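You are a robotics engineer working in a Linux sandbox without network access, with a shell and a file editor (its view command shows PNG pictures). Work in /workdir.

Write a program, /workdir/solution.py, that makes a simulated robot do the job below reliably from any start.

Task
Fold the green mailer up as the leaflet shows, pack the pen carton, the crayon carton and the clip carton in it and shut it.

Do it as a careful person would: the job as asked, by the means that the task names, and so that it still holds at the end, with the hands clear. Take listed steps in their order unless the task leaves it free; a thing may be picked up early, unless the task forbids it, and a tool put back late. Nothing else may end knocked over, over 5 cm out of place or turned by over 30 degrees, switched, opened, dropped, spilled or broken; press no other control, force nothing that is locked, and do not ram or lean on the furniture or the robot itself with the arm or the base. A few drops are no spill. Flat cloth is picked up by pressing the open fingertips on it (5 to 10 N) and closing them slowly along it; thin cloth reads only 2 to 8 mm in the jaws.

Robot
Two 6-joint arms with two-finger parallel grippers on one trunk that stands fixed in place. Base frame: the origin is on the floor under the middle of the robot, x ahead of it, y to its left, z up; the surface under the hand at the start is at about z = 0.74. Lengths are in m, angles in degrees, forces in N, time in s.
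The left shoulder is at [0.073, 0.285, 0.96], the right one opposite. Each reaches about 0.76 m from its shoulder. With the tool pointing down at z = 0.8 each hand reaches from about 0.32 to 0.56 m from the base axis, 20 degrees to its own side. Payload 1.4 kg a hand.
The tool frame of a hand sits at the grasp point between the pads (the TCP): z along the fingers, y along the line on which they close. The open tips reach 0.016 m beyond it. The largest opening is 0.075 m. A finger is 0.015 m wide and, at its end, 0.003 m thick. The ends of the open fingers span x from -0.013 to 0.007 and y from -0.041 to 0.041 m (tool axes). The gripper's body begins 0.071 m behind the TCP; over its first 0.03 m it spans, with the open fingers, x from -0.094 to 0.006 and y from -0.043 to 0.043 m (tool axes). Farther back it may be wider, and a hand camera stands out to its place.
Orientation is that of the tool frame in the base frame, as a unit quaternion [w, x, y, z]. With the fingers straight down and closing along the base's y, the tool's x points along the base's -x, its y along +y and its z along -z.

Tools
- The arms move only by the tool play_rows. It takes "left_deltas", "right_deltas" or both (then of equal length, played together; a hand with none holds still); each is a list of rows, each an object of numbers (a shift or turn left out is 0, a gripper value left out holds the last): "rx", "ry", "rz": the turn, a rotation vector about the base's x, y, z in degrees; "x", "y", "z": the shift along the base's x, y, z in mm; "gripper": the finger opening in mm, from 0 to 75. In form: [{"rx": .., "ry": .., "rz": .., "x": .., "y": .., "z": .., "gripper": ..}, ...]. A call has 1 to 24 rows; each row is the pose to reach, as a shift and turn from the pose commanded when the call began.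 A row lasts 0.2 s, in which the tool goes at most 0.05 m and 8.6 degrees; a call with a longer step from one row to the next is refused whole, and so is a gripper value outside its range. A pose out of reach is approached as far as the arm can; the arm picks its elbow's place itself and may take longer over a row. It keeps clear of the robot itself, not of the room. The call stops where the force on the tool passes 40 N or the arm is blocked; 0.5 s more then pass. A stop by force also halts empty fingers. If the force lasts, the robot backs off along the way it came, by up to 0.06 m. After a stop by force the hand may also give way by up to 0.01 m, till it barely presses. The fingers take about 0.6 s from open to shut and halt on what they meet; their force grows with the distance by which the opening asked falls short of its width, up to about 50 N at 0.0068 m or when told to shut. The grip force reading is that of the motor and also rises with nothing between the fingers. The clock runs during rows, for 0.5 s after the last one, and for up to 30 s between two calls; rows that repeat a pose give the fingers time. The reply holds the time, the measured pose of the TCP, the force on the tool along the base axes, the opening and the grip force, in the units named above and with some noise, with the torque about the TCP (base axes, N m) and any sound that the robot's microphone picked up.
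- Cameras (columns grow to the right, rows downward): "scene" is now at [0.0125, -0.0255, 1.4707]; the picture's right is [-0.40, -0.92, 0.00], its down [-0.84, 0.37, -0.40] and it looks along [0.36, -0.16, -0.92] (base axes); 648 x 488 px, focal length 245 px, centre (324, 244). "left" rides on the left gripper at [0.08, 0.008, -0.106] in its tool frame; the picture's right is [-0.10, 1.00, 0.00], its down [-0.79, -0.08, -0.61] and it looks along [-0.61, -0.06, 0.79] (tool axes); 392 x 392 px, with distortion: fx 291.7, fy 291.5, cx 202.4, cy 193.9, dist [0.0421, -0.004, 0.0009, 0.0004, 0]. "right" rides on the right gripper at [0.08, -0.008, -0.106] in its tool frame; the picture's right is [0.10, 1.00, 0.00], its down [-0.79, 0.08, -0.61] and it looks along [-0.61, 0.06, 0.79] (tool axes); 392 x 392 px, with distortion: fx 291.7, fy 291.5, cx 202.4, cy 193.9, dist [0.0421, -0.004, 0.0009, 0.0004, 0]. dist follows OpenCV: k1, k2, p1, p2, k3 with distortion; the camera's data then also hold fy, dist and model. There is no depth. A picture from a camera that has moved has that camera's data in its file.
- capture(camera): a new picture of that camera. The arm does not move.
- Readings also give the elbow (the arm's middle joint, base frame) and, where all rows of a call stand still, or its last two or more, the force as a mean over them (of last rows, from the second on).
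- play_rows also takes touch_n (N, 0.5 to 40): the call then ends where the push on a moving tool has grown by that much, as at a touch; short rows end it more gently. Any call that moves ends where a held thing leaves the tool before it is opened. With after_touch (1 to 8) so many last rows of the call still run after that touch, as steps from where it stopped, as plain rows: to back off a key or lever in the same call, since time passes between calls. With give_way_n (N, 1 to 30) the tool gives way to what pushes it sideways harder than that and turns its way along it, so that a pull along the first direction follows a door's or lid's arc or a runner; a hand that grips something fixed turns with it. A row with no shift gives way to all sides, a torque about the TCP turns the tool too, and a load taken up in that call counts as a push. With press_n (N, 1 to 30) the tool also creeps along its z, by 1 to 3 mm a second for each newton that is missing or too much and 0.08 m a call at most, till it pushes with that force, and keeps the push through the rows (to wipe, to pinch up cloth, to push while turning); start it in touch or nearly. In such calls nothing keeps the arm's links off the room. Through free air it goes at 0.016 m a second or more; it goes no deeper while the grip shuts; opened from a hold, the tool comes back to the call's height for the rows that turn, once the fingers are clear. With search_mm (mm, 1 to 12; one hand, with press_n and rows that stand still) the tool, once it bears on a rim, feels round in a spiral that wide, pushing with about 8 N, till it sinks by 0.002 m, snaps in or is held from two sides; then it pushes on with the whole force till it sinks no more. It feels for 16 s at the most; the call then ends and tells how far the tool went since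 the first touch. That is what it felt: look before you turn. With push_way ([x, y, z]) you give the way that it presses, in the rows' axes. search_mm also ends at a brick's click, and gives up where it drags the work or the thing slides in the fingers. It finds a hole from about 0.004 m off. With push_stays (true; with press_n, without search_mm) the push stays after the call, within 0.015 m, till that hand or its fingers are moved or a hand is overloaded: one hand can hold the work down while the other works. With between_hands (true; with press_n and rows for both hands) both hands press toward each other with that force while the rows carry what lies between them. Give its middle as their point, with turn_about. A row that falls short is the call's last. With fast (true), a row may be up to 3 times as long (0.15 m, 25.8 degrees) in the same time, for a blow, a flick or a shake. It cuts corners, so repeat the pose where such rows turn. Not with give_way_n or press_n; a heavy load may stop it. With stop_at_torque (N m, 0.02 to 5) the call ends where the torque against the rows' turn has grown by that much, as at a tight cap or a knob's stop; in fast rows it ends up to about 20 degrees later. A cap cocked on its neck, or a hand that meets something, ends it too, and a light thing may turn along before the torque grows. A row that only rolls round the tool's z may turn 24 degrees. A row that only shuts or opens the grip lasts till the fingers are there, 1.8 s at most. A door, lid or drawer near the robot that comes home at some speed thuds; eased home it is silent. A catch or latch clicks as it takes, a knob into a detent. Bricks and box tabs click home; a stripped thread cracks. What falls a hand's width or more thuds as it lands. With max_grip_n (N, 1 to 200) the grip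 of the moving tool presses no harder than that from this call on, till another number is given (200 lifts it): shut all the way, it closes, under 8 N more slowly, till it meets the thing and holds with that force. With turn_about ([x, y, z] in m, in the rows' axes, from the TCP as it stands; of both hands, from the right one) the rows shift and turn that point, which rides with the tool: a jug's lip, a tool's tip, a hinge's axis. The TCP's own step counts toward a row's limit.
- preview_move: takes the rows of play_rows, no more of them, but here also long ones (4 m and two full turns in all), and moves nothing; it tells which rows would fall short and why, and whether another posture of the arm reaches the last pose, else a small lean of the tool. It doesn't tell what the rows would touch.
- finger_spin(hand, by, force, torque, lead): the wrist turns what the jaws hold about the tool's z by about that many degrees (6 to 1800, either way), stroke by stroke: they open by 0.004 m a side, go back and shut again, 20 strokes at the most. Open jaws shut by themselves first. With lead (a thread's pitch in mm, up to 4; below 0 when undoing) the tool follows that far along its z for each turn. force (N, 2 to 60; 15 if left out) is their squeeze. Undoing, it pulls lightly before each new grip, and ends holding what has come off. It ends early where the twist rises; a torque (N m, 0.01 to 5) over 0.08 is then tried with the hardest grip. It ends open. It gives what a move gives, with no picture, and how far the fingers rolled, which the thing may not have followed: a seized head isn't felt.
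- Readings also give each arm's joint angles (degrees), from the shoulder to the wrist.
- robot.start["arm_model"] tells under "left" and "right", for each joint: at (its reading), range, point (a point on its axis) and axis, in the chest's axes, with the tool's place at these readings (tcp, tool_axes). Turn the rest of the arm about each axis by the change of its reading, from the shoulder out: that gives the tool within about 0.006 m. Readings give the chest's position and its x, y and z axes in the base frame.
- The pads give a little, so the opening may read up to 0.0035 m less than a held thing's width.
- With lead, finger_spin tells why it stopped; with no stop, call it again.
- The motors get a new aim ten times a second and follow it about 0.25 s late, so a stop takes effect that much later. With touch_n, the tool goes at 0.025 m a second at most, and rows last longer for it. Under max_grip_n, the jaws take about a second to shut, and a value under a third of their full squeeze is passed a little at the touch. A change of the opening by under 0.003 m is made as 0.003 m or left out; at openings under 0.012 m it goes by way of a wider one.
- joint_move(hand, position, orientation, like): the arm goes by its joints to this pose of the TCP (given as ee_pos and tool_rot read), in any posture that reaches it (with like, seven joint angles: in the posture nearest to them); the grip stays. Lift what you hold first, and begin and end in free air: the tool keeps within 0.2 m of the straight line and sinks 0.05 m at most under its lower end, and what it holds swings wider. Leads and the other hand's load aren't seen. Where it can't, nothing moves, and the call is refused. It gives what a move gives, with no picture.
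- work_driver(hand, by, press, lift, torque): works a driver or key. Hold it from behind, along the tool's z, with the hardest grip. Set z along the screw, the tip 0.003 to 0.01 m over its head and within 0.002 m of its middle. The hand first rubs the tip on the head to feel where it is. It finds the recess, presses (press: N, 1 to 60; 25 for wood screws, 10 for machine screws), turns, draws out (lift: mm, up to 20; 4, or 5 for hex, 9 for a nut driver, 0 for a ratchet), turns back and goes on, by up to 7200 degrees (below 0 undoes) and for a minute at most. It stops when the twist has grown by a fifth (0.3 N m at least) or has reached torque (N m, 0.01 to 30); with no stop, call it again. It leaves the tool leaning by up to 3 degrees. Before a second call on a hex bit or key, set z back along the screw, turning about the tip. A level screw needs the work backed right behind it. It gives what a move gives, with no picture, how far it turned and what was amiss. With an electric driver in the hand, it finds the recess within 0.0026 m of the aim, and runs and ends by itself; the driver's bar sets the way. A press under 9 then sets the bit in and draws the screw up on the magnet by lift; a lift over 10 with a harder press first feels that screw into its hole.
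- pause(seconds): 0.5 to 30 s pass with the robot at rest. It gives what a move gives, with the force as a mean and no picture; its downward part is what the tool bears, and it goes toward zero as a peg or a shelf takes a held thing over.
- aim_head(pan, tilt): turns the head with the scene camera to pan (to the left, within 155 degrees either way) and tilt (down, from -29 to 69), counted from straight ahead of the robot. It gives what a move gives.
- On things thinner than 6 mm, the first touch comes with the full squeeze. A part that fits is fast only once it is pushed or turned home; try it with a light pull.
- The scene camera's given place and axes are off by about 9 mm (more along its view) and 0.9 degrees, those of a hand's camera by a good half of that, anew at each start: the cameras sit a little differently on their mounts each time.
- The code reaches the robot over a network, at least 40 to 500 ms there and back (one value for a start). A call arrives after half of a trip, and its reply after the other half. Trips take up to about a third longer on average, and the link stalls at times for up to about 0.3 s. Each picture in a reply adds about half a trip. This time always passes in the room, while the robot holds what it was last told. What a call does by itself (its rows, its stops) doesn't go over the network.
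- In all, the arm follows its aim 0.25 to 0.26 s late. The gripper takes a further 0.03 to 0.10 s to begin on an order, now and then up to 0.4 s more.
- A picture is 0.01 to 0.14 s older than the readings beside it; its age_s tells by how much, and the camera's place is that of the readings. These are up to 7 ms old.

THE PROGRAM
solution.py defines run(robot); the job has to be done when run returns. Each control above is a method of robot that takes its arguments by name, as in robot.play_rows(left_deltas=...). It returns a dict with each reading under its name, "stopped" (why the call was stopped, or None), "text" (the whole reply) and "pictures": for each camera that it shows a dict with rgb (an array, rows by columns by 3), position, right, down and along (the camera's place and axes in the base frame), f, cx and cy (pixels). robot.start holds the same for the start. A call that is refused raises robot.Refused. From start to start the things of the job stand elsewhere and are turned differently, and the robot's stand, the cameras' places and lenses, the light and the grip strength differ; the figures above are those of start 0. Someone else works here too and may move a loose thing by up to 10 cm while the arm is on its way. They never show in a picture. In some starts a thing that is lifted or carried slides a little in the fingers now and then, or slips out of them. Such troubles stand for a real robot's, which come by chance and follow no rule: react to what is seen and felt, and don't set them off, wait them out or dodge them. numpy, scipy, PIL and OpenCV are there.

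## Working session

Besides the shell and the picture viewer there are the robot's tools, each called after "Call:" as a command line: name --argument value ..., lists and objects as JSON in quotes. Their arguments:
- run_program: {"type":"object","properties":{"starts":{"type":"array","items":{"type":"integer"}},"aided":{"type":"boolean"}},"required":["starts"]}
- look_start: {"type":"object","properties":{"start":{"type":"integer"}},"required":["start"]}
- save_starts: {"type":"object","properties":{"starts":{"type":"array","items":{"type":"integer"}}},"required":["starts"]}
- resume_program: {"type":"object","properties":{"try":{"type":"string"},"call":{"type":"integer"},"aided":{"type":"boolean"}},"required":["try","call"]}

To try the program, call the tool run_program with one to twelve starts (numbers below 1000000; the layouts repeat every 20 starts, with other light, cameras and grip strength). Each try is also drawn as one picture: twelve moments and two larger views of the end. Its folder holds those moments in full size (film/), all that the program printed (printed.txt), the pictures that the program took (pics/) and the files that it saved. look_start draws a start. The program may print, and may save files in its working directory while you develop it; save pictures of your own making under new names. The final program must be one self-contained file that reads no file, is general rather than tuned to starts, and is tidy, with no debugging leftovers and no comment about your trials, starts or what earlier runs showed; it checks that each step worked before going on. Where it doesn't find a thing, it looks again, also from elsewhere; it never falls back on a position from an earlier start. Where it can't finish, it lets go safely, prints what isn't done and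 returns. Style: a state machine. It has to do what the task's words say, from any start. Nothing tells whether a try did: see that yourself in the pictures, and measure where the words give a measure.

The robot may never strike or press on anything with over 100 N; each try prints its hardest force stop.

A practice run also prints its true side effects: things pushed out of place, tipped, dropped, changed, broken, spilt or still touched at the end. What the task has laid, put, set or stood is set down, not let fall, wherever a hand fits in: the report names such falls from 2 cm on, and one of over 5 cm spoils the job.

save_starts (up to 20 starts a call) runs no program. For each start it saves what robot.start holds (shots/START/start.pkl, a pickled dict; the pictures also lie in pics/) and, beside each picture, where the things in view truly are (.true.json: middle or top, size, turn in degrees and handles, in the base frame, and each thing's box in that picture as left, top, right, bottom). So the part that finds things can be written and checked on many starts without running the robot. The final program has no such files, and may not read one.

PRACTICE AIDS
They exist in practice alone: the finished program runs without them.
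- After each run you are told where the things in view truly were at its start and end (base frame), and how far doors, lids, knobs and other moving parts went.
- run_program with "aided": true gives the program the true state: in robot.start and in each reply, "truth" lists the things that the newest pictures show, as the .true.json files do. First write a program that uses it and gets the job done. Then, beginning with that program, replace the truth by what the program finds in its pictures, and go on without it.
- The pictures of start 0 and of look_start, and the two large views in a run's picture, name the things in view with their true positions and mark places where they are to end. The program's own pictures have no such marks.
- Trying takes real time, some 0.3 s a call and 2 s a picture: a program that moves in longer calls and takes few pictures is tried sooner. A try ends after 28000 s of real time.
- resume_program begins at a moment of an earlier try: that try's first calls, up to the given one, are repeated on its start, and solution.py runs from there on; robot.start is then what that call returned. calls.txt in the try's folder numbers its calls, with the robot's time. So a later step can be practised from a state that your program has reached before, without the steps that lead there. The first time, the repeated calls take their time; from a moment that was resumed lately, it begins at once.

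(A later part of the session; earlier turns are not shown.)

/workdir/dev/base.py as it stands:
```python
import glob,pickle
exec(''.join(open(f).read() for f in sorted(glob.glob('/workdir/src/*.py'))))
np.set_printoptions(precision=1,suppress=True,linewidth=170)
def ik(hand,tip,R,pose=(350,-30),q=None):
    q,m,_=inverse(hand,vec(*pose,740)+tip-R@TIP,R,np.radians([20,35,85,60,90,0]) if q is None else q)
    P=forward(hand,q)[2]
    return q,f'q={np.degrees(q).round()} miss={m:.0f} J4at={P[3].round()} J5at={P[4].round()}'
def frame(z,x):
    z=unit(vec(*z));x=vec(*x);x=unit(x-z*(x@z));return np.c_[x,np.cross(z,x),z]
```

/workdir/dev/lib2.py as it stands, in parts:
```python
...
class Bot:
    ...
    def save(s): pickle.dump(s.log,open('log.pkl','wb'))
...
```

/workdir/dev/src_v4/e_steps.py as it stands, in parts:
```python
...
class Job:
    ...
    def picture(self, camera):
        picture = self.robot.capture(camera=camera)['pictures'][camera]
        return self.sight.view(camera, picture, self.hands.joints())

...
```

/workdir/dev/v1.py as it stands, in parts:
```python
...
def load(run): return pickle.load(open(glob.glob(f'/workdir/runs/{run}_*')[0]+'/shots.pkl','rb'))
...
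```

```bash
cd /workdir; cat src/f_walls.py src/g_sides.py
```

```text
    # -- front and back wall

    def free_wing(self):
        """Peel the right lid wing up a little, so that a finger can get under it."""
        self.hold('left', 188, 40, (80, 25, 20), 18, (0, -2.5))
        axes = lean('right', 0, 10, 10)
        self.hands.swing(right=Goal((190, -165, 80), axes, 60, -1))
        self.look(('scene', 'right'))
        tip, finger = self.peel('right', (194, -154.5), (0, 1), 62, axes, 60)
        self.hands.move(right=[Goal(p, axes, 60, finger) for p in (tip, (194, -162, tip[2]))], speed=80)
        self.look(('scene', 'right'), {'right lid wing': 14})

    @staticmethod
    def fork(hinge, angle, force=0.0, v=-101, grip=20):
        """The right hand's lower finger under the lid, which is raised about this hinge."""
        p, n = on_wall(hinge, angle, 172 - hinge, v)
        way = blend(angle, (0, 0.15, 0.82, -0.55), (45, 0, 0.87, -0.5))
        return Goal(p + 2 * n, pointing(way, np.cross(n, way)), grip, -1, force * n)

    def scoop(self):
        axes = self.fork(0, 0).axes
        self.hands.swing(right=Goal((178, -190, 60), axes, 36, -1))
        self.hands.move(right=Goal((178, -176, 12), axes, 36, -1))
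        self.hands.move(right=Goal((178, -168, 4), axes, 36, -1), speed=25)
        self.hands.move(right=Goal((172, -103, 6), axes, 20, -1), speed=60)
        self.note('under', 'right', -1)

    def crease_front(self):
        """With the front wall held down, lift all the rest, so that the wall stays raised."""
        self.hold('left', -95, 20, (72, 0, 25), 16)
        self.look()
        self.hands.move(right=[self.fork(-56.5, a, 1.5) for a in (10, 25, 45, 66)])
        self.note('up', 'right', -1, ('scene',))
        self.hands.move(right=[self.fork(-56.5, a) for a in (45, 25, 12)])
        self.unhold('left')
        self.look(('scene',), {'front wall': 22})

    def lift_back(self):
        self.hold('left', -25, -55, (85, 20, 22), 19)
        self.look()
        self.hands.move(right=[self.fork(56.5, a, 2 + a / 100) for a in (30, 50, 70, 90, 104)], speed=80)
        self.note('up', 'right', -1, ('scene',))
        self.hands.move(right=[self.fork(56.5, 80), self.fork(56.5, 50, grip=40), self.fork(56.5, 50, v=-190, grip=40)])
        self.look(('scene', 'right'), {'back wall': 50})

    @staticmethod
    def behind_back(angle, force=0.0, v=-58, radius=68, ahead=0.0):
        p, n = on_wall(56.5, angle, radius, v)
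        way = blend(angle, (40, 0.03, 0.9, -0.4), (90, -0.25, 0.8, -0.52), (130, -0.33, 0.67, -0.67)) + (ahead, 0, 0)
        return Goal(p - 7 * n, pointing(way, np.cross(UP, way)), 0, 0, force * (n + 0.2 * vec(n[2], 0, -n[0])))

    def bend_back(self):
        start, push = self.sight.angles['back wall'], self.behind_back

        def pushing(angle, extra=0.0):
            return push(angle, extra + blend(angle, (start, 0), (108, 2.5), (120, 6), (135, 8), (160, 9))[0])
        self.hands.swing(right=push(start, 0, -205, 85, 0.17))
        self.hands.move(right=[push(start - 14, 0, -170, 72, 0.15), push(start - 14)], speed=80)
        self.hands.move(right=[pushing(a) for a in (70, 90, 108)])
        self.sweep('right', pushing, 108, 138, step=11)
        self.hands.move(right=[push(125), push(100), push(72), push(60, 0, -180, 80, 0.2)])
        self.unhold('left')
        self.park()
        self.look(('scene', 'left', 'right'), {'back wall': 68, 'lid': -12})

    def flatten_front(self):
        """Push the front wall up by its edge and over onto the floor, so that it stays upright."""
        self.hold('left', 22, 4, (80, 1, 34), 19, (-2, 0))
        self.look()
        start = self.sight.angles['front wall']
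        depth = min(73 * np.sin(np.radians(start)) - 4, 16)

        def push(angle, extra=None, back=0, up=0):
            p, n = on_wall(-56.5, 180 - angle, 73, -66)
            n, out = -n, unit(p - vec(-56.5, -66, BOARD / 2))
            axes = lean('right', 90, *blend(angle, (20, 18, 18), (45, 25, 22), (100, 28, 25), (140, 18, 22)))
            way = axes[:, 2] if axes[:, 2] @ n < 0 else -out
            normal, inward, deep = blend(angle, (start, 0, 2.5, depth), (start + 15, 2.5, 3.5, depth),
                                         (50, 3.6, 2.5, depth), (70, 4, 0, 16), (100, 4.5, -0.5, 16),
                                         (135, 7, -1.2, 16), (150, 10, -1.5, 16))
            force = 0 * n if extra is None else (normal + extra) * n - inward * out
            return Goal(p - 1.5 * n + deep * way - vec(back, 0, -up), axes, blend(angle, (45, 50), (90, 34))[0], 1, force)
        self.hands.swing(right=push(start, back=10, up=50))
        self.hands.move(right=push(start, back=10), speed=60)
        self.hands.move(right=[push(start), push(start, 0)], speed=50)
        self.note('engaged', 'right', 1)
        self.hands.move(right=[push(a, 0) for a in np.linspace(start, 80, 8)[1:]])
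        self.note('up', 'right', 1, ('scene',))
        self.look(expect={'front wall': 72})
        self.hands.move(right=[push(a, 0) for a in (95, 110, 125)], speed=80)
        self.look(expect={'front wall': 118})
        self.hands.move(right=[push(a, 0) for a in (135, 146)], speed=80)
        self.note('over', 'right', 1, ('scene',))
        self.ckpt('over')
        self.hands.press('right', vec(6, 0, -19))
        self.note('flat', 'right', 1, ('scene',))
        self.hands.ease('right')
        self.note('eased', 'right', 1, ('scene',))
        self.hands.move(right=[push(120, -4), push(100, -4), push(88)], speed=80)
        self.hands.move(right=push(75, back=10), speed=25)
        self.hands.move(right=push(75, back=15, up=70))
        self.hands.resync('right')

    # -- ears and side walls

    @staticmethod
    def on_front(angle, grip, down=0.0, off=0.0):
        """The left hand's near pad on the front wall's outer face, from above."""
        p, n = on_wall(-56.5, 180 - angle, 46, 63)
        return Goal(p + (1.5 + off) * n, turn(0, angle - 90, 0) @ lean('left', 90, 0, 26), grip, -1, -down * UP)

    def grip_front(self):
        stand = self.sight.angles['front wall']
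        astride, above = self.on_front(stand, 44, off=18), self.on_front(stand, 44, off=18)
        above.tip -= 70 * above.axes[:, 2]
        self.hands.swing(left=above)
        self.hands.move(left=astride, speed=60)
        self.hands.move(left=[self.on_front(stand, 12, off=4), self.on_front(stand, 0, 4)], speed=25)
        self.carry('left', self.on_front(83, 0), (376, -30, 0))
        self.hands.move(left=self.on_front(83, 0, 10))
        self.note('gripped', 'left', -1, ('scene',))

    def leave_front(self):
        clear = self.on_front(83, 30, off=12)
        clear.tip -= 60 * clear.axes[:, 2]
        self.hands.move(left=[self.on_front(83, 0), self.on_front(83, 30, off=12), clear], speed=60)

    @staticmethod
    def on_corner(hand, wall, angle, grip, force=(0, 0, 0), out=80, off=0.0):
        """The fingers, from the side, astride of an end wall; the outer pad is `off` mm from it."""
        ahead = AHEAD[wall]
        p, n = on_wall(56.5, angle, 50, SIDE[hand] * out)
        p = (p - (1.5 + off) * n) * (ahead, 1, 0) + 51 * UP
        axes = turn(0, ahead * min(90 - angle, 12), 0) @ lean(hand, *CORNER_TILT[wall])
        return Goal(p, axes, grip, -SIDE[hand], force)

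    def grip_back(self):
        """Take the back wall by its left end, and stand it upright."""
        stand = self.sight.angles['back wall']
        self.hands.swing(left=self.on_corner('left', 'back', stand, 60, out=190, off=30))
        self.hands.move(left=self.on_corner('left', 'back', stand, 60, out=84, off=30), speed=80)
        self.note('astride', 'left', -1, ('scene', 'left'))
        self.hands.move(left=[self.on_corner('left', 'back', 76, 24, out=84, off=3),
                              self.on_corner('left', 'back', 81, 0, -3 * UP, 84)], speed=40)
        self.hands.move(left=self.on_corner('left', 'back', 81, 0, -10 * UP, 84))
        self.note('gripped', 'left', -1, ('scene', 'left'))

    def fold_ear(self, hand, wall):
        """Push an ear round the corner and pinch it flat onto its wall, which is held upright."""
        ahead, ear = AHEAD[wall], f'{hand} {wall} ear'
        start, axes = self.sight.angles[ear], self.on_corner(hand, wall, 90, 0).axes

        def push(angle, force=0.0, radius=33):
            p, R = ride(ear, {f'{wall} wall': 84, ear: angle}, mirrored(hand, ahead * 105, 100 + radius, -3), np.eye(3))
            return Goal(p, axes, blend(angle, (20, 0), (75, 58))[0], SIDE[hand], force * R[:, 2])
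        behind = push(start)
        behind.tip[0] = ahead * (max(ahead * push(start, radius=r).tip[0] for r in (0, 51)) + 27)
        self.hands.swing(**{hand: [Goal(behind.tip + mirrored(hand, 0, 35, z), axes, 0) for z in (80, 30)]})
        self.hands.move(**{hand: behind}, speed=80)
        self.hands.move(**{hand: [push(a, 1.5 + max(a, 0) / 90) for a in np.linspace(start, 90, 7)[1:]]}, speed=80)
        self.note('in', hand, SIDE[hand], ('scene',))
        self.hands.move(**{hand: [push(a, 3) for a in (110, 130, 145)]}, speed=60)
        self.note('round', hand, SIDE[hand], ('scene',))
        self.hands.move(**{hand: [self.on_corner(hand, wall, 83, 24, mirrored(hand, 0, -2, 0), 76),
                                  self.on_corner(hand, wall, 83, 4)]}, speed=30)
        self.hands.move(**{hand: [self.on_corner(hand, wall, 83, 0, -8 * UP)] * 2})
        self.note('pinched', hand, 0, ('scene', hand))

    def leave_corner(self, hand, wall, stand=83):
        """Draw the hand out sideways, the outer finger keeping the wall at this angle to the last."""
        self.hands.move(**{hand: [self.on_corner(hand, wall, stand, 0), self.on_corner(hand, wall, stand, 12),
                                  self.on_corner(hand, wall, stand, 34, out=86)]}, speed=25)
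        self.hands.move(**{hand: self.on_corner(hand, wall, stand, 44, out=112)}, speed=25)
        self.hands.move(**{hand: self.on_corner(hand, wall, stand, 44, out=150)})

    def leave_back(self):
        self.hands.move(left=[self.on_corner('left', 'back', 81, 0, out=84), self.on_corner('left', 'back', 81, 30, out=84, off=13),
                              self.on_corner('left', 'back', 81, 30, out=185, off=13)], speed=80)

    @staticmethod
    def on_side(hand, outer, total, radius, tilt, grip, force=0.0, drag=0.0):
        """The inner finger on an inner wall, which is folded over its outer wall by `total`."""
        top = np.clip(total - 35, total * 0.4, 95)
        angles = {f'{hand} outer wall': outer, f'{hand} wall top': top, f'{hand} inner wall': total - top}
        p, R = ride(f'{hand} inner wall', angles, mirrored(hand, -3, 183 + radius, 0), np.eye(3))
        return Goal(p, lean(hand, 0, blend(tilt, (30, 32), (48, 24))[0], tilt), grip, -SIDE[hand], force * R[:, 2] + drag * SIDE[hand] * R[:, 1])

    def raise_side(self, hand, grasp, pivot):
        """While the other hand rocks the mailer about the line `pivot` mm from its middle, get under a side flap."""
        holder, axes = OTHER[hand], lean(hand, 0, 24, 48)
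        R, on_table = turn(4.5 * SIDE[hand], 0, 0), mirrored(holder, 0, pivot, 0)
        rocked = Goal(on_table + R @ (grasp.tip - on_table) + 2 * UP, R @ grasp.axes, grasp.grip, grasp.finger)
        self.hands.swing(**{hand: Goal(mirrored(hand, -8, 280, 70), axes, 0)})
        self.hands.move(**{hand: Goal(mirrored(hand, -8, 270, 14), axes, 0), holder: rocked}, speed=80)
        self.note('rocked', hand, 0, ('scene',))
        self.hands.move(**{hand: [Goal(mirrored(hand, -8, out, 9), axes, 0) for out in (262, 232)]}, speed=60)
        self.hands.move(**{hand: self.on_side(hand, 12, 0, 52, 48, 0, 0.7), holder: grasp}, speed=40)
        self.note('under', hand, 0, ('scene',))
        self.hands.move(**{hand: [self.on_side(hand, *step) for step in (
            (30, 0, 48, 48, 0, 1.2), (55, 0, 42, 48, 0, 1.3), (78, 0, 40, 48, 0, 1.3), (90, 15, 38, 48, 25, 1.7))]}, speed=80)
        self.note('up', hand, 0, ('scene',))

    def fold_side(self, hand):
        """Roll the inner wall over the ears and pinch it home."""
        self.hands.move(**{hand: [self.on_side(hand, 90, 50, 38, 48, 55, 1.8),
                                  self.on_side(hand, 90, 75, 40, 42, 62, 2, 0.5)]}, speed=80)
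        self.look()
        for step in ((95, 45, 24, 58, 2.2, 1), (115, 52, 8, 57, 2, 1.2), (140, 58, 0, 48, 2, 1.2),
                     (160, 61, 0, 32, 1.5, 1), (172, 62, 0, 18, 1, 1), (180, 62, 0, 0)):
            self.hands.move(**{hand: self.on_side(hand, 90, *step)}, speed=60)
            self.note(str(step[0]), hand, -SIDE[hand], ('scene',))

    @staticmethod
    def on_rim(hand, u=-4, z=15, ahead=32, grip=0, down=0.0):
        """The fingers astride of a finished side wall."""
        return Goal(mirrored(hand, u, 100, z), lean(hand, 0, ahead, 0), grip, 0, -down * UP)

    def latch(self, hand):
        """Ease the pinch and work the inner wall down till its tabs click into their slots."""
        self.hands.sounds.clear()
        for _ in range(3):
            self.hands.move(**{hand: [self.on_rim(hand, down=5)] * 4}, options={'max_grip_n': 4})
            self.hands.move(**{hand: [self.on_rim(hand, u, 13, ahead, down=8) for u, ahead in ((8, 38), (-10, 28), (-4, 32))]},
                            speed=40, rate=15)
            self.note('wiggled', hand, 0, ('scene',))
            if 'click' in ' '.join(self.hands.sounds):
                break
        self.hands.move(**{hand: [self.on_rim(hand, 10, 22, 40, 16), self.on_rim(hand, 10, 12, 40, 16, 12)]}, speed=25)
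        self.note('seated', hand, 0, ('scene',))
        self.hands.move(**{hand: [self.on_rim(hand, 0, 24, 32, 16)] + [self.on_rim(hand, 0, 24, 32)] * 3}, speed=40, options={'max_grip_n': 200})
```

```bash
cd /workdir; cat src/i_lid.py dev/harness.py dev/mk2.py dev/p.sh dev/show.py
```

```text
    # -- the lid

    @staticmethod
    def on_lid(hand, lid, grip, force=(0, 0, 0), out=74, off=0.0):
        """The fingers, from the side, astride of the lid; the rear pad is `off` mm behind it."""
        p, _ = ride('lid', {'back wall': 90, 'lid': lid}, mirrored(hand, 190, out, -off), np.eye(3))
        return Goal(p, turn(0, -lid, 0) @ lean(hand, -84, 0, 58), grip, -SIDE[hand], force)

    def grip_lid(self, hand):
        stand = self.sight.angles['lid']
        self.hands.swing(**{hand: self.on_lid(hand, stand, 60, out=190, off=24)})
        self.hands.move(**{hand: self.on_lid(hand, stand, 60, out=80, off=24)}, speed=80)
        self.hands.move(**{hand: [self.on_lid(hand, stand, 16, out=80, off=5), self.on_lid(hand, stand, 0, out=80)]}, speed=30)
        self.hands.move(**{hand: self.on_lid(hand, -12, 0, -6 * UP, 80)}, speed=40)
        self.note('gripped', hand, 0, ('scene',))

    @staticmethod
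    def on_tuck(lid, tuck, force=0.0, radius=52, off=0.0):
        """The right hand's fingertips on the tuck flap's outer face, their slanted edges toward it."""
        p, R = ride('tuck flap', {'back wall': 90, 'lid': lid, 'tuck flap': tuck}, (239.3 + radius, -22, -off), np.eye(3))
        p[2] = max(p[2], 84)
        return Goal(p, lean('right', 0, blend(lid + tuck, (70, 12), (135, 30), (170, 34))[0], 5), 50, 0, force * R[:, 2])

    @staticmethod
    def round_tuck(lid, tuck, grip, out=65, off=0.0, force=0.0, radius=36):
        """The right hand's fingers, from the side, astride of the tuck flap."""
        p, R = ride('tuck flap', {'back wall': 90, 'lid': lid, 'tuck flap': tuck}, (239.3 + radius, -out, -off), np.eye(3))
        return Goal(p, turn(0, -min(lid + tuck, 88), 0) @ lean('right', -86, 0, 58), grip, 1, force * R[:, 2])

    def bend_tuck(self, lid=-12):
        """Grip the tuck flap and roll it forward; the outer finger alone pushes it the last part of the way."""
        start = self.sight.angles['tuck flap']
        self.hands.swing(right=self.round_tuck(lid, start, 50, 130, 22))
        self.hands.move(right=self.round_tuck(lid, start, 50, off=22), speed=80)
        self.hands.move(right=[self.round_tuck(lid, start, 14, off=5), self.round_tuck(lid, start, 0)], speed=30)
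        self.hands.move(right=[self.round_tuck(lid, tuck, 0, force=1) for tuck in (20, 40, 60, 80, 100)])
        self.note('rolled', 'right', 1, ('scene',))
        self.hands.move(right=[self.round_tuck(lid, 80, 0), self.round_tuck(lid, 76, 30, force=2, radius=48)], speed=40)
        self.sweep('right', lambda a, extra: self.round_tuck(lid + 4, a, 30, force=blend(a, (50, 0), (95, 6))[0] + extra, radius=48),
                   76, 120, step=15)
        self.hands.move(right=[self.round_tuck(lid, 90, 30, force=2, radius=48), self.round_tuck(lid, 62, 30, off=12),
                               self.round_tuck(lid, 62, 30, 130, 12)], speed=80)

    def fold_wing(self, hand, grasp, lid=-8, grip=13):
        """Push a wing round and pinch it toward the lid, which the other hand has in this grasp."""
        wing, holder = f'{hand} lid wing', OTHER[hand]
        start, axes = self.sight.angles[wing], self.on_lid(hand, lid, 0).axes

        def push(angle, force=0.0):
            radius = blend(angle, (100, 50), (145, 40))[0]
            p, R = ride(wing, {'back wall': 90, 'lid': lid, wing: angle}, mirrored(hand, 194, 92 + radius, -3), np.eye(3))
            return Goal(p, axes, blend(angle, (20, 0), (75, 72), (110, 72), (145, 56))[0], SIDE[hand], force * R[:, 2])

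        def pushing(angles, force):
            goals = [push(a, force) for a in angles]
            moments = [np.cross(g.tip - grasp.tip, g.force)[2] * (a < 100) for a, g in zip(angles, goals)]
            self.hands.move(**{hand: goals, holder: [
                Goal(grasp.tip, spin(-UP * m / 12000) @ grasp.axes, 0, grasp.finger, grasp.force - g.force)
                for g, m in zip(goals, moments)]}, speed=70)
        behind = push(start)
        behind.tip[0] = push(0).tip[0] + 27
        self.hands.swing(**{hand: Goal(behind.tip + mirrored(hand, 0, 60, 30), axes, 0)})
        self.hands.move(**{hand: behind}, speed=80)
        self.hands.move(**{hand: push(start)}, speed=60)
        pushing(np.linspace(start, 90, 7)[1:], 2.5)
        self.note('in', hand, SIDE[hand], ('scene',))
        pushing((110, 130, 145), 2.5)
        self.note('round', hand, SIDE[hand], ('scene',))
        self.hands.move(**{hand: [self.on_lid(hand, lid, 28, mirrored(hand, 0, -1, 0), 60),
                                  self.on_lid(hand, lid, grip, out=60)], holder: [grasp] * 2}, speed=30)
        self.hands.move(**{hand: [self.on_lid(hand, lid, grip, (0, 0, 0 if grip else -6), 60)] * 2})
        self.note('pinched', hand, 0, ('scene',))

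    def leave_lid(self, hand, lid=-8):
        self.hands.move(**{hand: [self.on_lid(hand, lid, 20, out=66), self.on_lid(hand, lid, 44, out=76, off=3)]}, speed=25)
        self.hands.move(**{hand: self.on_lid(hand, lid, 50, out=105, off=8)}, speed=25)
        self.hands.move(**{hand: self.on_lid(hand, lid, 50, out=170, off=8)})

    @staticmethod
    def behind_lid(lid, force=0.0, radius=48, v=35, off=4.0):
        """The left hand's shut fingers on the lid's outer face."""
        p, R = ride('lid', {'back wall': 90, 'lid': lid}, (129.5 + radius, v, -off), np.eye(3))
        way = blend(lid, (0, -0.25, -0.8, -0.52), (45, -0.05, -0.72, -0.7), (90, 0, -0.6, -0.8))
        return Goal(p, pointing(way, np.cross(way, UP)), 0, 0, force * R[:, 2])
import pickle
np.set_printoptions(precision=1,suppress=True,linewidth=170)
class Count:
    def __init__(s,r): s.r=r;s.n=0;s.start=r.start;s.Refused=r.Refused;s.truth={};s.log=[]
    def __getattr__(s,k):
        def f(**kw):
            s.n+=1;r=getattr(s.r,k)(**kw)
            if k=='capture':
                for t in r.get('truth',[]): s.truth[t['name'].replace('green mailer ','')]=t
            elif k!='preview_move':
                s.truth={}
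                odd={a:b for a,b in r.items() if a not in s.start and 'allow' not in a and 'mean' not in a and 'pressing' not in a and a not in('truth','stops so far','stopped','text','pictures')}
                if odd: print('  !!',s.n,str(odd)[:230])
            return r
        return f
AB=lambda n:''.join(w[0] for w in n.split()) if n!='lid' else 'lid'
class Dev(Job):
    states={};shots=[];verbose=True
    def ckpt(s,name):
        d={k:v for k,v in vars(s).items() if k not in('robot','sight','hands')}
        s.states[name]=pickle.dumps(dict(n=s.robot.n,sight=vars(s.sight),arms={h:vars(a) for h,a in s.hands.arms.items()},reply=dict(s.hands.reply,pictures=None,truth=None),job=d))
        pickle.dump(s.states,open('states.pkl','wb'))
    def picture(s,c):
        r=s.robot.capture(camera=c);p=r['pictures'][c];j=s.hands.joints()
        s.shots.append(dict(n=s.robot.n,name=c,pic=p,joints=j,truth=r.get('truth'),x=s.sight.x.copy(),cov=s.sight.cov.copy(),mount=s.sight.mount,grip={h:s.hands.opening(h) for h in HANDS}))
        return s.sight.view(c,p,j)
    def tr(s): return {n:t['now'] for n,t in s.robot.truth.items() if 'now' in t}
    def tline(s):
        b=s.robot.truth.get('green mailer')
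        return ' '.join(f'{AB(n)}={a:.0f}' for n,a in sorted(s.tr().items()) if abs(a)>1.5)+(f" @{b['centre'][0]*1000:.0f},{b['centre'][1]*1000:.0f},{b['yaw']+90:.0f}"+(f" tilt{b['tilt']}" if b['tilt'] else '') if b else '')
    def note(s,tag,hand,finger=0,cams=None):
        if not s.verbose: return
        for c in cams or (hand,): s.picture(c)
        print(tag,s.tline(),'|',hand[0],s.hands.tip(hand,finger),'F',s.felt(hand),f'g{s.hands.opening(hand):.0f}')
    def felt(s,hand):
        H=s.hands;q=read_joints(H.reply,hand);qc=inverse(hand,*H.arms[hand].cmd,q)[0];p,R,P,A=forward(hand,q)
        w=1/(JOINT_DRAG*JOINT_STIFFNESS);J=np.cross(A,p+R@TIP-P)
        return H.frame()[1].T@np.linalg.lstsq(J*w[:,None],(qc-q)*JOINT_STIFFNESS*w,rcond=None)[0]
    def tlook(s,tag,cams=('scene',),kw=None):
        "pose from the pictures, angles from the truth"
        V=[s.picture(c) for c in cams];s.sight.expect({n:a for n,a in s.sight.angles.items()},3);s.sight.expect(kw or {},8);s.sight.expect(s.tr(),0.5);s.sight.loosen(s.sight.pose.copy());f=s.sight.fit(V,(20,14,10,7,5,4,3,3))
        print(tag,s.tline(),'| est',s.sight.pose*[1,1,57.3],round(f,2),' '.join(f'{AB(n)}~{a:.0f}' for n,a in s.sight.angles.items() if n not in s.tr() and abs(a)>2))
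    def look(s,cameras=('scene',),expect=None,spread=8):
        if AIDED: return s.tlook('  look',cameras,expect)
        return Job.look(s,cameras,expect,spread)
AIDED=True
def run(robot):
    r=Count(robot)
    if STATE:
        d=pickle.loads(STATE);r.n=d['n'];r.start=d['reply']
        j=Dev.__new__(Dev);j.robot=r;j.sight=Sight.__new__(Sight);vars(j.sight).update(d['sight']);j.hands=Hands(r,j.sight);vars(j).update(d['job'])
        for h in HANDS: vars(j.hands.arms[h]).update(d['arms'][h])
    else: j=Dev(r)
    try: job(j)
    except Trouble as e: print('TROUBLE',e)
    finally: pickle.dump(j.shots,open('shots.pkl','wb'))

def frame(z,x):
    z=unit(vec(*z));x=vec(*x);x=unit(x-z*(x@z));return np.c_[x,np.cross(z,x),z]
def preview(j,**paths):
    "paths: hand -> list of (tip, axes); short rows are returned"
    H=j.hands;d={}
    for h,P in paths.items():
        d[h+'_deltas']=[];c=H.arms[h].cmd
        for tip,R in P:
            p,R=forward(h,H.posture(h,Goal(tip,R,0)))[:2]
            d[h+'_deltas'].append(dict(zip(('x','y','z','rx','ry','rz'),np.r_[p-c[0],np.degrees(rotvec(R@c[1].T))].tolist())))
    return j.robot.preview_move(**d)
import sys,glob,pickle
a=sys.argv[1:]
src=''.join(open(f).read() for f in sorted(glob.glob('src/*.py'))+['dev/harness.py',f'dev/{a[0]}.py'])
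st=None
if len(a)>1:
    run=glob.glob(f'runs/{a[1]}*')[0];st=pickle.load(open(run+'/states.pkl','rb'))[a[2]];print('resume',run.split('/')[1],pickle.loads(st)['n'])
open('solution.py','w').write(src+f'\nSTATE={st!r}\n')
#!/bin/sh
# print a run's output without the angles of the finished box
d=$(ls -d runs/${1:-*}* | sort | tail -1)
sed -E 's/ (bw|fw|lbe|lfe|rbe|rfe|liw|riw|low|row|lwt|rwt)[=~](8[0-9]|9[0-3])//g' $d/printed.txt
import sys,glob,json
from PIL import Image,ImageDraw
# show.py [run] [first] [last] : contact sheet of a run's pictures, scene cropped about the mailer
runs=sorted(glob.glob('runs/*'),key=lambda s:int(s.split('/')[1].split('_')[0]))
a=sys.argv[1:]
run=runs[-1] if not a or a[0]=='-' else glob.glob(f'runs/{a[0]}_*')[0]
fs=[f for f in sorted(glob.glob(run+'/pics/*.png')) if '/000_' not in f]
if len(a)>1: fs=eval('fs['+a[1]+']') if ':' in a[1] else [fs[int(i)] for i in a[1].split(',')]
import numpy as np
S=int(a[2]) if len(a)>2 else 440
cols=min(len(fs),max(1,1800//S));ims=[]
for f in fs:
    im=Image.open(f).convert('RGB')
    if im.width==im.height: im=im.rotate(180)
    else:
        c=json.load(open(f.replace('.png','.json')));X=np.array([0.37,0,0.8])-c['position'];z=X@c['along']
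        u=c['cx']+c['f']*(X@c['right'])/z;v=c['cy']+c['f']*(X@c['down'])/z;r=c['f']*0.36
        im=im.crop((int(u-r),int(v-r),int(u+r),int(v+r)))
    im=im.resize((S,S),Image.LANCZOS);ImageDraw.Draw(im).text((3,3),f.split('/')[-1],fill=(255,0,0));ims.append(im)
W=Image.new('RGB',(cols*S,((len(ims)+cols-1)//cols)*S))
for j,im in enumerate(ims): W.paste(im,((j%cols)*S,(j//cols)*S))
W.save('v/a.png');print(run,len(fs))
```

```bash
cd /workdir; for f in z1 w5 w6 w7 w8 w9 w10; do echo "#### $f"; cat dev/$f.py; done
```

```text
#### z1
def job(j):
    j.drag((355,-35,0));j.park();j.look();j.ckpt('drag')
    j.free_wing();j.ckpt('wing')
    j.scoop();j.unhold('left');j.ckpt('under')
    j.crease_front();j.ckpt('creased')
    j.lift_back();j.ckpt('lifted')
    j.bend_back();j.ckpt('back')
#### w5
def job(j):
    j.flatten_front();j.look(('scene','right'),{'front wall':84,'right front ear':-25,'left front ear':-25});j.ckpt('flat')
#### w6
def job(j):
    j.verbose=True
    j.fold_ear('right','front');j.leave_front();j.look();j.ckpt('rf')
    j.fold_ear('left','front');j.leave_corner('left','front');j.look();j.ckpt('lf')
    j.grip_back();j.leave_corner('right','front',91);j.look();j.ckpt('gb')
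    j.fold_ear('right','back');j.leave_back();j.look();j.ckpt('rb')
    j.fold_ear('left','back');j.leave_corner('right','back');j.look(('scene','right'));j.ckpt('ears')
#### w7
def job(j):
    j.verbose=True;H=j.hands
    j.carry('left',j.on_corner('left','back',76,0),(372,-35,0))
    g=j.on_corner('left','back',76,0,-10*UP);H.move(left=g);j.look()
    j.raise_side('right',g,252);H.move(left=j.on_corner('left','back',85,0,-10*UP));j.look();j.ckpt('up')
    j.fold_side('right');j.look(('scene','right'));j.ckpt('right')
#### w8
def job(j):
    j.verbose=True;H=j.hands
    j.latch('right');j.look()
    j.leave_corner('left','back',85);j.look();j.ckpt('latched')
    g=j.on_rim('right',0,24,32,0,8)
    j.carry('right',g,(385,-35,0));j.look()
    j.raise_side('left',g,105);j.look();j.ckpt('up2')
    j.fold_side('left');j.ckpt('left');j.latch('left');j.look();j.ckpt('sides')
#### w9
def job(j):
    j.verbose=True;H=j.hands
    j.grip_lid('left');j.look()
    j.bend_tuck();j.look();j.ckpt('tuck')
    g=j.on_lid('left',-12,0,-6*UP,80);T=j.sight.angles['tuck flap']
    j.fold_wing('right',g);j.leave_lid('right');j.look();j.ckpt('rw')
    H.swing(right=j.round_tuck(-10,T,44,130,20));H.move(right=j.round_tuck(-10,T,44,off=20),speed=80)
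    g=j.round_tuck(-10,T,0);g.force=-4*UP
    H.move(right=[j.round_tuck(-10,T,14,off=5),g],speed=30);j.note('regrip','right',1,('scene',))
    H.move(left=[j.on_lid('left',-12,0,out=80),j.on_lid('left',-12,36,out=80,off=15),j.on_lid('left',-12,36,out=185,off=15)],speed=80);j.look()
    j.fold_wing('left',g);j.leave_lid('left');H.swing(left=j.aside('left'));j.look();j.ckpt('wings')
    def at(l,t,down=5,pull=0):
        g=j.round_tuck(l,t,0);g.force=vec(-pull,0,-down);return g
    for l,t,d,p in((-6,74,5,0.5),(4,80,5,1),(16,72,4,1),(26,62,3,0.5),(32,56,3,0)):
        H.move(right=at(l,t,d,p),speed=50);j.note(f'{l}/{t}','right',1,('scene',))
    H.move(right=[at(16,T,0),j.round_tuck(16,T,30,off=12),j.round_tuck(16,T,30,140,12)],speed=60)
    j.park();j.look(('scene','left','right'));j.ckpt('ready')
#### w10
def job(j):
    j.verbose=True;H=j.hands
    j.look(('scene','left','right'),{'lid':6})
    lid=j.sight.angles['lid'];tuck=j.sight.angles['tuck flap']
    B=lambda l,f=0,v=36,off=4:j.behind_lid(l,f,68,v,off)
    T=j.on_tuck
    H.swing(left=B(lid,v=170,off=30),right=T(lid,tuck,off=60))
    H.move(left=B(lid,off=20),right=T(lid,tuck,off=15),speed=80)
    H.move(left=B(lid,off=10),right=T(lid,tuck),speed=40)
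    d=np.zeros(3)
    for lid,tuck,fl,fr in ((lid+7,78,0,1.4),(20,92,0,2.8),(24,104,0,3.6),(28,110,1,4),(36,112,2.5,4.4),(44,112,3,4.6),(52,112,3.2,4.6),(60,112,3.4,4.6),(68,112,3.4,4)):
        g=T(min(lid,56),tuck,fr);want=g.tip.copy();g.tip+=d
        H.move(left=B(lid,fl,off=4 if fl else 12),right=g,speed=60)
        j.look(expect={'lid':lid,'tuck flap':tuck})
        print('    r',H.tip('right'),want,j.felt('right'),'L',H.tip('left'),B(lid).tip,j.felt('left'))
        d=np.clip(d+0.5*(want-H.tip('right'))*(1,0,0),-15,15)
    j.ckpt('tucked')
    g=T(56,112);g.tip+=(-25,0,5);H.move(right=g,speed=40);g.tip+=(-10,-60,60);H.move(right=g);j.look()
    for lid in(80,92): H.move(left=B(lid,5),speed=50);j.look()
    j.ckpt('shut')
    H.move(left=B(90,off=30),speed=30);j.park();j.look(('scene','left','right'))
```

View /workdir/start0/pics/000_scene.png

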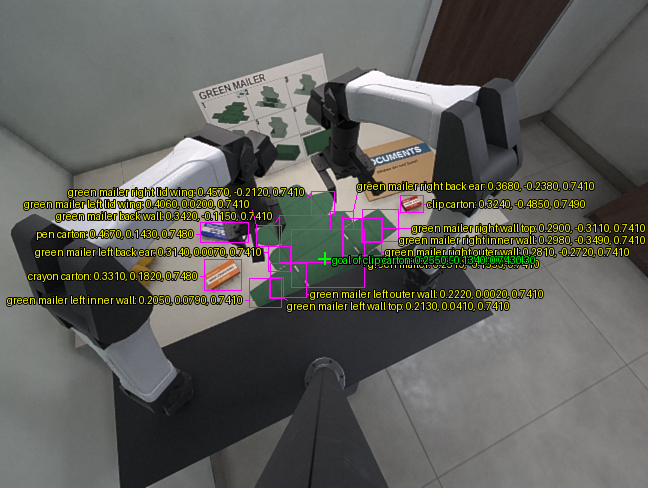

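```bash
cd /workdir; ls runs | tail -5; ls runs/094*; ls shots/8 shots/8/pics; cat shots/8/pics/000_scene.true.json | head -c 3500; cat dev/v1.py
```

```text
090_start8
091_start8
092_start8
093_start8
094_start8
calls.txt
film
film.png
pics
printed.txt
shots.pkl
solution.py
states.pkl
shots/8:
pics
start.pkl

shots/8/pics:
000_left.json
000_left.png
000_left.true.json
000_right.json
000_right.png
000_right.true.json
000_scene.json
000_scene.png
000_scene.true.json
{"time_s": 0.0, "things": [{"name": "green mailer", "centre": [0.373, -0.047, 0.741], "size": [0.206, 0.113, 0.003], "yaw": -86.0, "tilt": 0, "foot_top_z": [0.74, 0.743], "box": [299, 247, 380, 291]}, {"name": "pen carton", "centre": [0.566, 0.187, 0.748], "size": [0.15, 0.045, 0.016], "yaw": -64.0, "tilt": 0, "foot_top_z": [0.74, 0.756], "box": [230, 194, 284, 225]}, {"name": "green mailer inside", "top": [0.377, -0.047, 0.743], "size": [0.162, 0.086], "yaw": -86.0}, {"name": "crayon carton", "centre": [0.404, 0.281, 0.748], "size": [0.095, 0.052, 0.016], "yaw": -97.0, "tilt": 0, "foot_top_z": [0.74, 0.756], "box": [196, 246, 237, 269]}, {"name": "clip carton", "centre": [0.422, -0.38, 0.749], "size": [0.062, 0.04, 0.018], "yaw": -116.0, "tilt": 0, "foot_top_z": [0.74, 0.758], "box": [444, 239, 471, 262]}, {"name": "green mailer right front ear", "centre": [0.291, -0.179, 0.741], "handles": [[0.296, -0.197, 0.741]], "moves": "turns", "axis": [-1.0, -0.07, 0.0], "pivot": [0.287, -0.153, 0.741], "now": -0.0, "shut_open": [90.0, 0.0], "box": [379, 284, 403, 311]}, {"name": "green mailer front wall", "centre": [0.28, -0.054, 0.741], "moves": "turns", "axis": [-0.07, 1.0, 0.0], "pivot": [0.317, -0.051, 0.741], "now": 0.0, "shut_open": [90.0, 0.0], "box": [301, 285, 384, 319]}, {"name": "green mailer right outer wall",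 "centre": [0.383, -0.187, 0.741], "moves": "turns", "axis": [-1.0, -0.07, 0.0], "pivot": [0.38, -0.15, 0.741], "now": -0.0, "shut_open": [90.0, 0.0], "box": [372, 245, 407, 285]}, {"name": "green mailer right wall top", "centre": [0.386, -0.226, 0.741], "moves": "turns", "axis": [-1.0, -0.07, 0.0], "pivot": [0.386, -0.223, 0.741], "now": 0.0, "shut_open": [90.0, 0.0], "box": [398, 246, 409, 282]}, {"name": "green mailer right inner wall", "centre": [0.389, -0.265, 0.741], "handles": [[0.391, -0.294, 0.741]], "moves": "turns", "axis": [-1.0, -0.07, 0.0], "pivot": [0.386, -0.23, 0.741], "now": 0.0, "shut_open": [90.0, 0.0], "box": [401, 245, 435, 282]}, {"name": "green mailer right back ear", "centre": [0.473, -0.165, 0.741], "handles": [[0.471, -0.185, 0.741]], "moves": "turns", "axis": [-1.0, -0.07, 0.0], "pivot": [0.474, -0.14, 0.741], "now": 0.0, "shut_open": [90.0, 0.0], "box": [370, 226, 389, 247]}, {"name": "green mailer back wall", "centre": [0.466, -0.04, 0.741], "moves": "turns", "axis": [0.07, -1.0, 0.0], "pivot": [0.429, -0.043, 0.741], "now": -0.0, "shut_open": [90.0, 0.0], "box": [298, 226, 363, 252]}, {"name": "green mailer left front ear", "centre": [0.272, 0.071, 0.741], "handles": [[0.275, 0.091, 0.741]], "moves": "turns", "axis": [1.0, 0.07, 0.0], "pivot": [0.272, 0.046, 0.741], "now": -0.0, "shut_open": [90.0, 0.0], "box": [281, 292, 303, 318]}, {"name": "green mailer left outer wall", "centre": [0.363, 0.093, 0.741], "moves": "turns", "axis": [1.0, 0.07, 0.0], "pivot": [0.365, 0.056, 0.741], "now": -0.0, "shut_open": [90.0, 0.0], "box": [272, 252, 300, 294]}, {"name": "green mailer right lid wing", "centre": [0.565, -0.152, 0.741], "handles": [[0.578, -0.18, 0.741]], "moves": "turns", "axis": [-1.0, -0.07, 0.0], "pivot": [0.562, -0.125, 0.741], "now":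 0.0, "shut_open": [90.0, 0.0], "box": [369, 215, 374, 224]}, {"name": "green mailer left back ear", "centre": [0.455, 0.085, 0.741], "handles": [[0.45, 0.103, 0.741]], "moves": "turns", "axis": [1.0, 0.07, 0.0], "pivot": [0.459, 0.06, 0.741], "now": 0.0, "shut_open": [90.0, 0.0], "box": [281, 231, 300, 253]}]}exec(open('/workdir/dev/base.py').read())
import sys,time
AB=lambda n:''.join(w[0] for w in n.split()) if n!='lid' else 'lid'
def load(run): return pickle.load(open(glob.glob(f'/workdir/runs/{run}_*')[0]+'/shots.pkl','rb'))
def sight(sh):
    S=Sight.__new__(Sight);S.x=sh['x'].copy();S.cov=sh['cov'].copy();S.mount=sh['mount'];return S
def view(S,sh): return S.view(sh['name'],sh['pic'],sh['joints'],sh['grip'].get(sh['name'],0))
def truth(sh): return {t['name'].replace('green mailer ',''):t['now'] for t in sh['truth'] or [] if 'now' in t}
def tpose(sh):
    for t in sh['truth'] or []:
        if t['name']=='green mailer': return vec(t['centre'][0]*1000,t['centre'][1]*1000,t['yaw']+90)
def draw(S,V,size=600):
    from PIL import Image,ImageDraw
    out=[]
    for v in V:
        S.place(v);v.mask=S.hidden(v);sh=S.shape();P=v.project(sh.edges()[0]);im=np.uint8(np.clip(v.rgb*(1-.3*v.mask[...,None])+v.mask[...,None]*vec(50,0,50),0,255))
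        if v.name=='scene':
            c=v.project(vec(*S.pose[:2],790)).astype(int);r=85;im=im[c[1]-r:c[1]+r,c[0]-r:c[0]+r];P=P-(c-r)
        k=size/im.shape[0];im=Image.fromarray(im).resize((size,size),Image.LANCZOS);d=ImageDraw.Draw(im)
        for p in (P+.5)*k: d.point(tuple(p),fill=(255,0,0));d.point((p[0]+1,p[1]),fill=(255,0,0))
        out.append(im)
    return out
def sheet(ims,cols=3):
    from PIL import Image
    s=ims[0].width;W=Image.new('RGB',(s*min(cols,len(ims)),s*((len(ims)+cols-1)//cols)))
    for i,im in enumerate(ims): W.paste(im,(i%cols*s,i//cols*s))
    W.save('/workdir/v/a.png')
```

View /workdir/runs/094_start8/film.png

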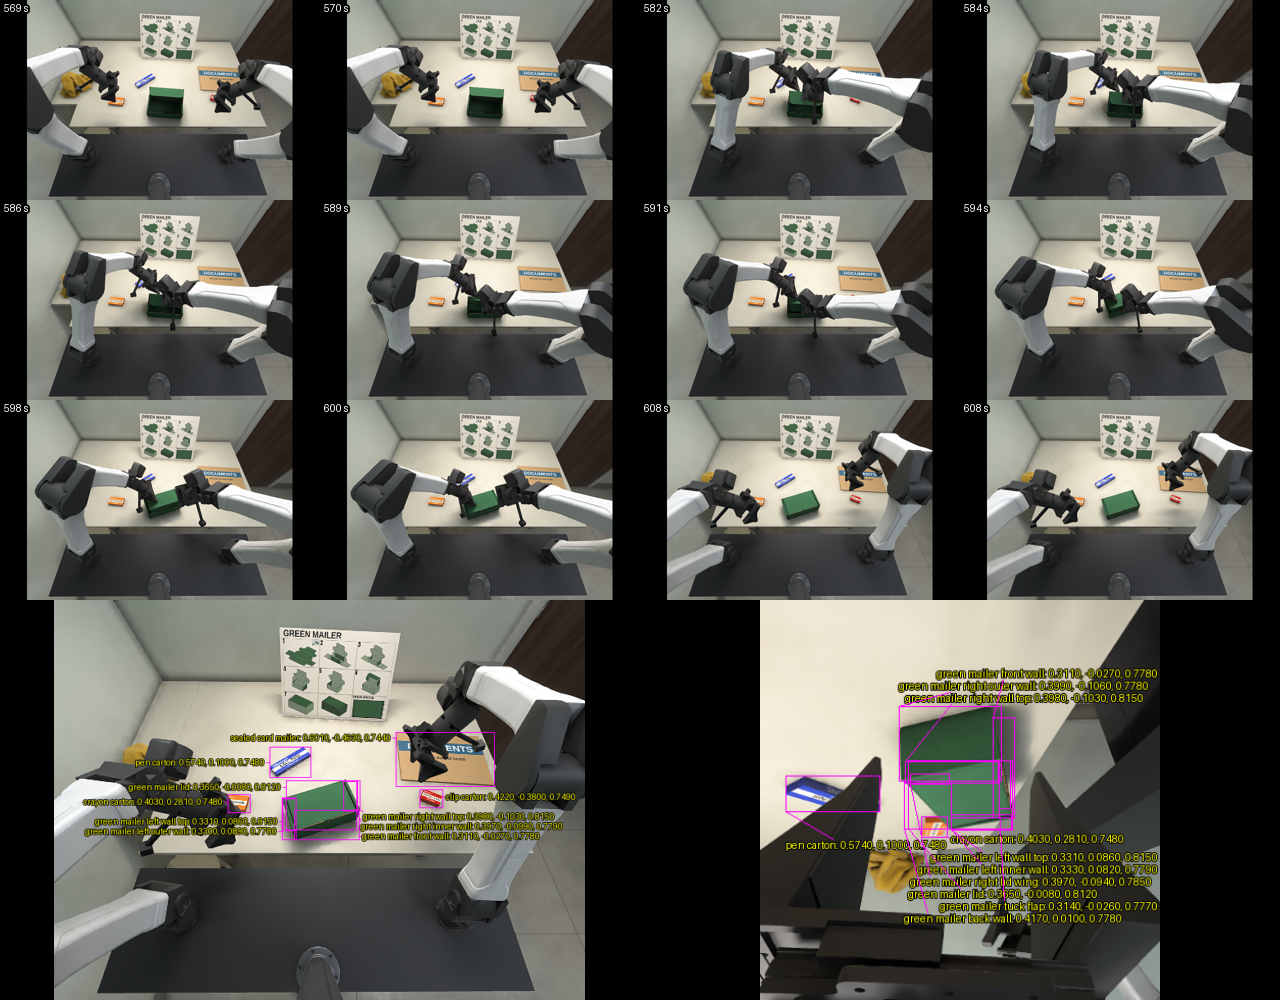

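```bash
cd /workdir; cat dev/base.py; python3 - <<'E'
import json,glob
for s in range(20):
    seen={}
    for f in glob.glob(f'shots/{s}/pics/*.true.json'):
        for t in json.load(open(f))['things']: seen[t['name']]=t
    print(s,' '.join(f"{n.split()[0][:5]}({t['centre'][0]*1000:.0f},{t['centre'][1]*1000:.0f},{t['yaw']:.0f})" for n,t in sorted(seen.items()) if 'centre' in t and 'moves' not in t), [tuple(t['size']) for n,t in sorted(seen.items()) if 'carton' in n] if s<3 else '')
E
```

```text
import glob,pickle
exec(''.join(open(f).read() for f in sorted(glob.glob('/workdir/src/*.py'))))
np.set_printoptions(precision=1,suppress=True,linewidth=170)
def ik(hand,tip,R,pose=(350,-30),q=None):
    q,m,_=inverse(hand,vec(*pose,740)+tip-R@TIP,R,np.radians([20,35,85,60,90,0]) if q is None else q)
    P=forward(hand,q)[2]
    return q,f'q={np.degrees(q).round()} miss={m:.0f} J4at={P[3].round()} J5at={P[4].round()}'
def frame(z,x):
    z=unit(vec(*z));x=vec(*x);x=unit(x-z*(x@z));return np.c_[x,np.cross(z,x),z]
0 clip(324,-485,-90) crayo(331,182,-78) green(251,-135,-78) pen(467,143,-126) [(0.062, 0.04, 0.018), (0.095, 0.052, 0.016), (0.15, 0.045, 0.016)]
1 clip(299,-440,-89) crayo(330,230,-109) green(280,-107,-89) pen(502,190,-73) [(0.062, 0.04, 0.018), (0.095, 0.052, 0.016), (0.15, 0.045, 0.016)]
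2 clip(380,-290,-87) crayo(381,364,-89) green(311,58,-81) pen(519,326,-116) [(0.062, 0.04, 0.018), (0.095, 0.052, 0.016), (0.15, 0.045, 0.016)]
3 clip(422,-344,-72) crayo(398,340,-80) green(359,6,-87) pen(600,289,-71) 
4 clip(434,-288,-73) crayo(433,381,-100) green(368,64,-85) pen(607,337,-65) 
5 clip(360,-447,-84) crayo(366,229,-93) green(351,-99,-91) pen(555,154,-116) 
6 clip(375,-431,-88) crayo(385,240,-90) green(314,-77,-109) pen(561,159,-116) 
7 clip(397,-392,-79) crayo(410,269,-100) green(343,-58,-88) pen(587,240,-112) 
8 clip(422,-380,-116) crayo(404,281,-97) green(373,-47,-86) pen(566,187,-64) Traceback (most recent call last):
  File "<stdin>", line 6, in <module>
  File "<stdin>", line 6, in <genexpr>
KeyError: 'yaw'
```

```bash
cd /workdir; python3 - <<'E'
import json,glob
for s in range(20):
    seen={}
    for f in glob.glob(f'shots/{s}/pics/*.true.json'):
        for t in json.load(open(f))['things']: seen[t['name']]=t
    print(s,' '.join(f"{n.split()[0][:5]}({t['centre'][0]*1000:.0f},{t['centre'][1]*1000:.0f},{t.get('yaw',0):.0f})" for n,t in sorted(seen.items()) if 'centre' in t and 'moves' not in t))
E
sed -i 's/return self.sight.view(camera, picture, self.hands.joints())/return self.sight.view(camera, picture, self.hands.joints(), self.hands.opening(camera) if camera in HANDS else 0)/' src/e_steps.py
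sed -i 's/return s.sight.view(c,p,j)/return s.sight.view(c,p,j,s.hands.opening(c) if c in HANDS else 0)/' dev/harness.py
ls runs | awk -F_ '{print $2}' | sort | uniq -c; python3 - <<'E'
import pickle,glob
from PIL import Image
sh=pickle.load(open(glob.glob('/workdir/runs/094*')[0]+'/shots.pkl','rb'))
print([(s['name'],s['n']) for s in sh])
ims=[Image.fromarray(s['pic']['rgb']) for s in sh[:3]]
W=Image.new('RGB',(1296+392,976));W.paste(ims[0].resize((1296,976),Image.LANCZOS),(0,0));W.paste(ims[1],(1296,0));W.paste(ims[2],(1296,400));W.save('/workdir/v/a.png')
E
```

```text
0 clip(324,-485,-90) crayo(331,182,-78) green(251,-135,-78) pen(467,143,-126)
1 clip(299,-440,-89) crayo(330,230,-109) green(280,-107,-89) pen(502,190,-73)
2 clip(380,-290,-87) crayo(381,364,-89) green(311,58,-81) pen(519,326,-116)
3 clip(422,-344,-72) crayo(398,340,-80) green(359,6,-87) pen(600,289,-71)
4 clip(434,-288,-73) crayo(433,381,-100) green(368,64,-85) pen(607,337,-65)
5 clip(360,-447,-84) crayo(366,229,-93) green(351,-99,-91) pen(555,154,-116)
6 clip(375,-431,-88) crayo(385,240,-90) green(314,-77,-109) pen(561,159,-116)
7 clip(397,-392,-79) crayo(410,269,-100) green(343,-58,-88) pen(587,240,-112)
8 clip(422,-380,-116) crayo(404,281,-97) green(373,-47,-86) pen(566,187,-64)
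9 clip(455,-490,-90) crayo(446,180,-109) green(443,-155,-96) pen(658,149,-81) yello(578,479,0)
10 clip(304,-386,-87) crayo(335,290,-90) green(284,-33,-88) pen(463,249,-119)
11 clip(306,-395,-78) crayo(335,290,-90) green(285,-30,-92) pen(497,201,-116)
12 clip(381,-432,-85) crayo(385,240,-90) green(339,-76,-98) pen(523,197,-97)
13 clip(391,-336,-61) crayo(382,333,-97) green(344,10,-90) pen(496,235,-101)
14 clip(370,-437,-91) crayo(379,233,-99) green(297,-86,-106) pen(503,195,-121)
15 clip(347,-385,-87) crayo(373,290,-94) green(338,-34,-83) pen(500,227,-115)
16 clip(322,-337,-96) crayo(335,340,-90) green(273,12,-108) pen(460,256,-74)
17 clip(405,-431,-60) crayo(435,240,-90) green(393,-78,-90) pen(544,161,-101)
18 clip(448,-433,-82) crayo(480,226,-89) green(390,-95,-96) pen(600,179,-52) yello(578,529,0)
19 clip(324,-437,-90) crayo(335,240,-90) green(271,-72,-96) pen(460,132,-116)
      1 start10
      2 start13
      1 start27
      1 start3
     91 start8
[('scene', 406), ('left', 407), ('right', 408), ('scene', 413), ('scene', 415), ('scene', 417), ('scene', 419), ('scene', 421), ('scene', 423), ('scene', 425), ('scene', 427), ('scene', 429), ('scene', 432), ('scene', 434), ('scene', 436), ('scene', 439), ('left', 440), ('right', 441)]
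```

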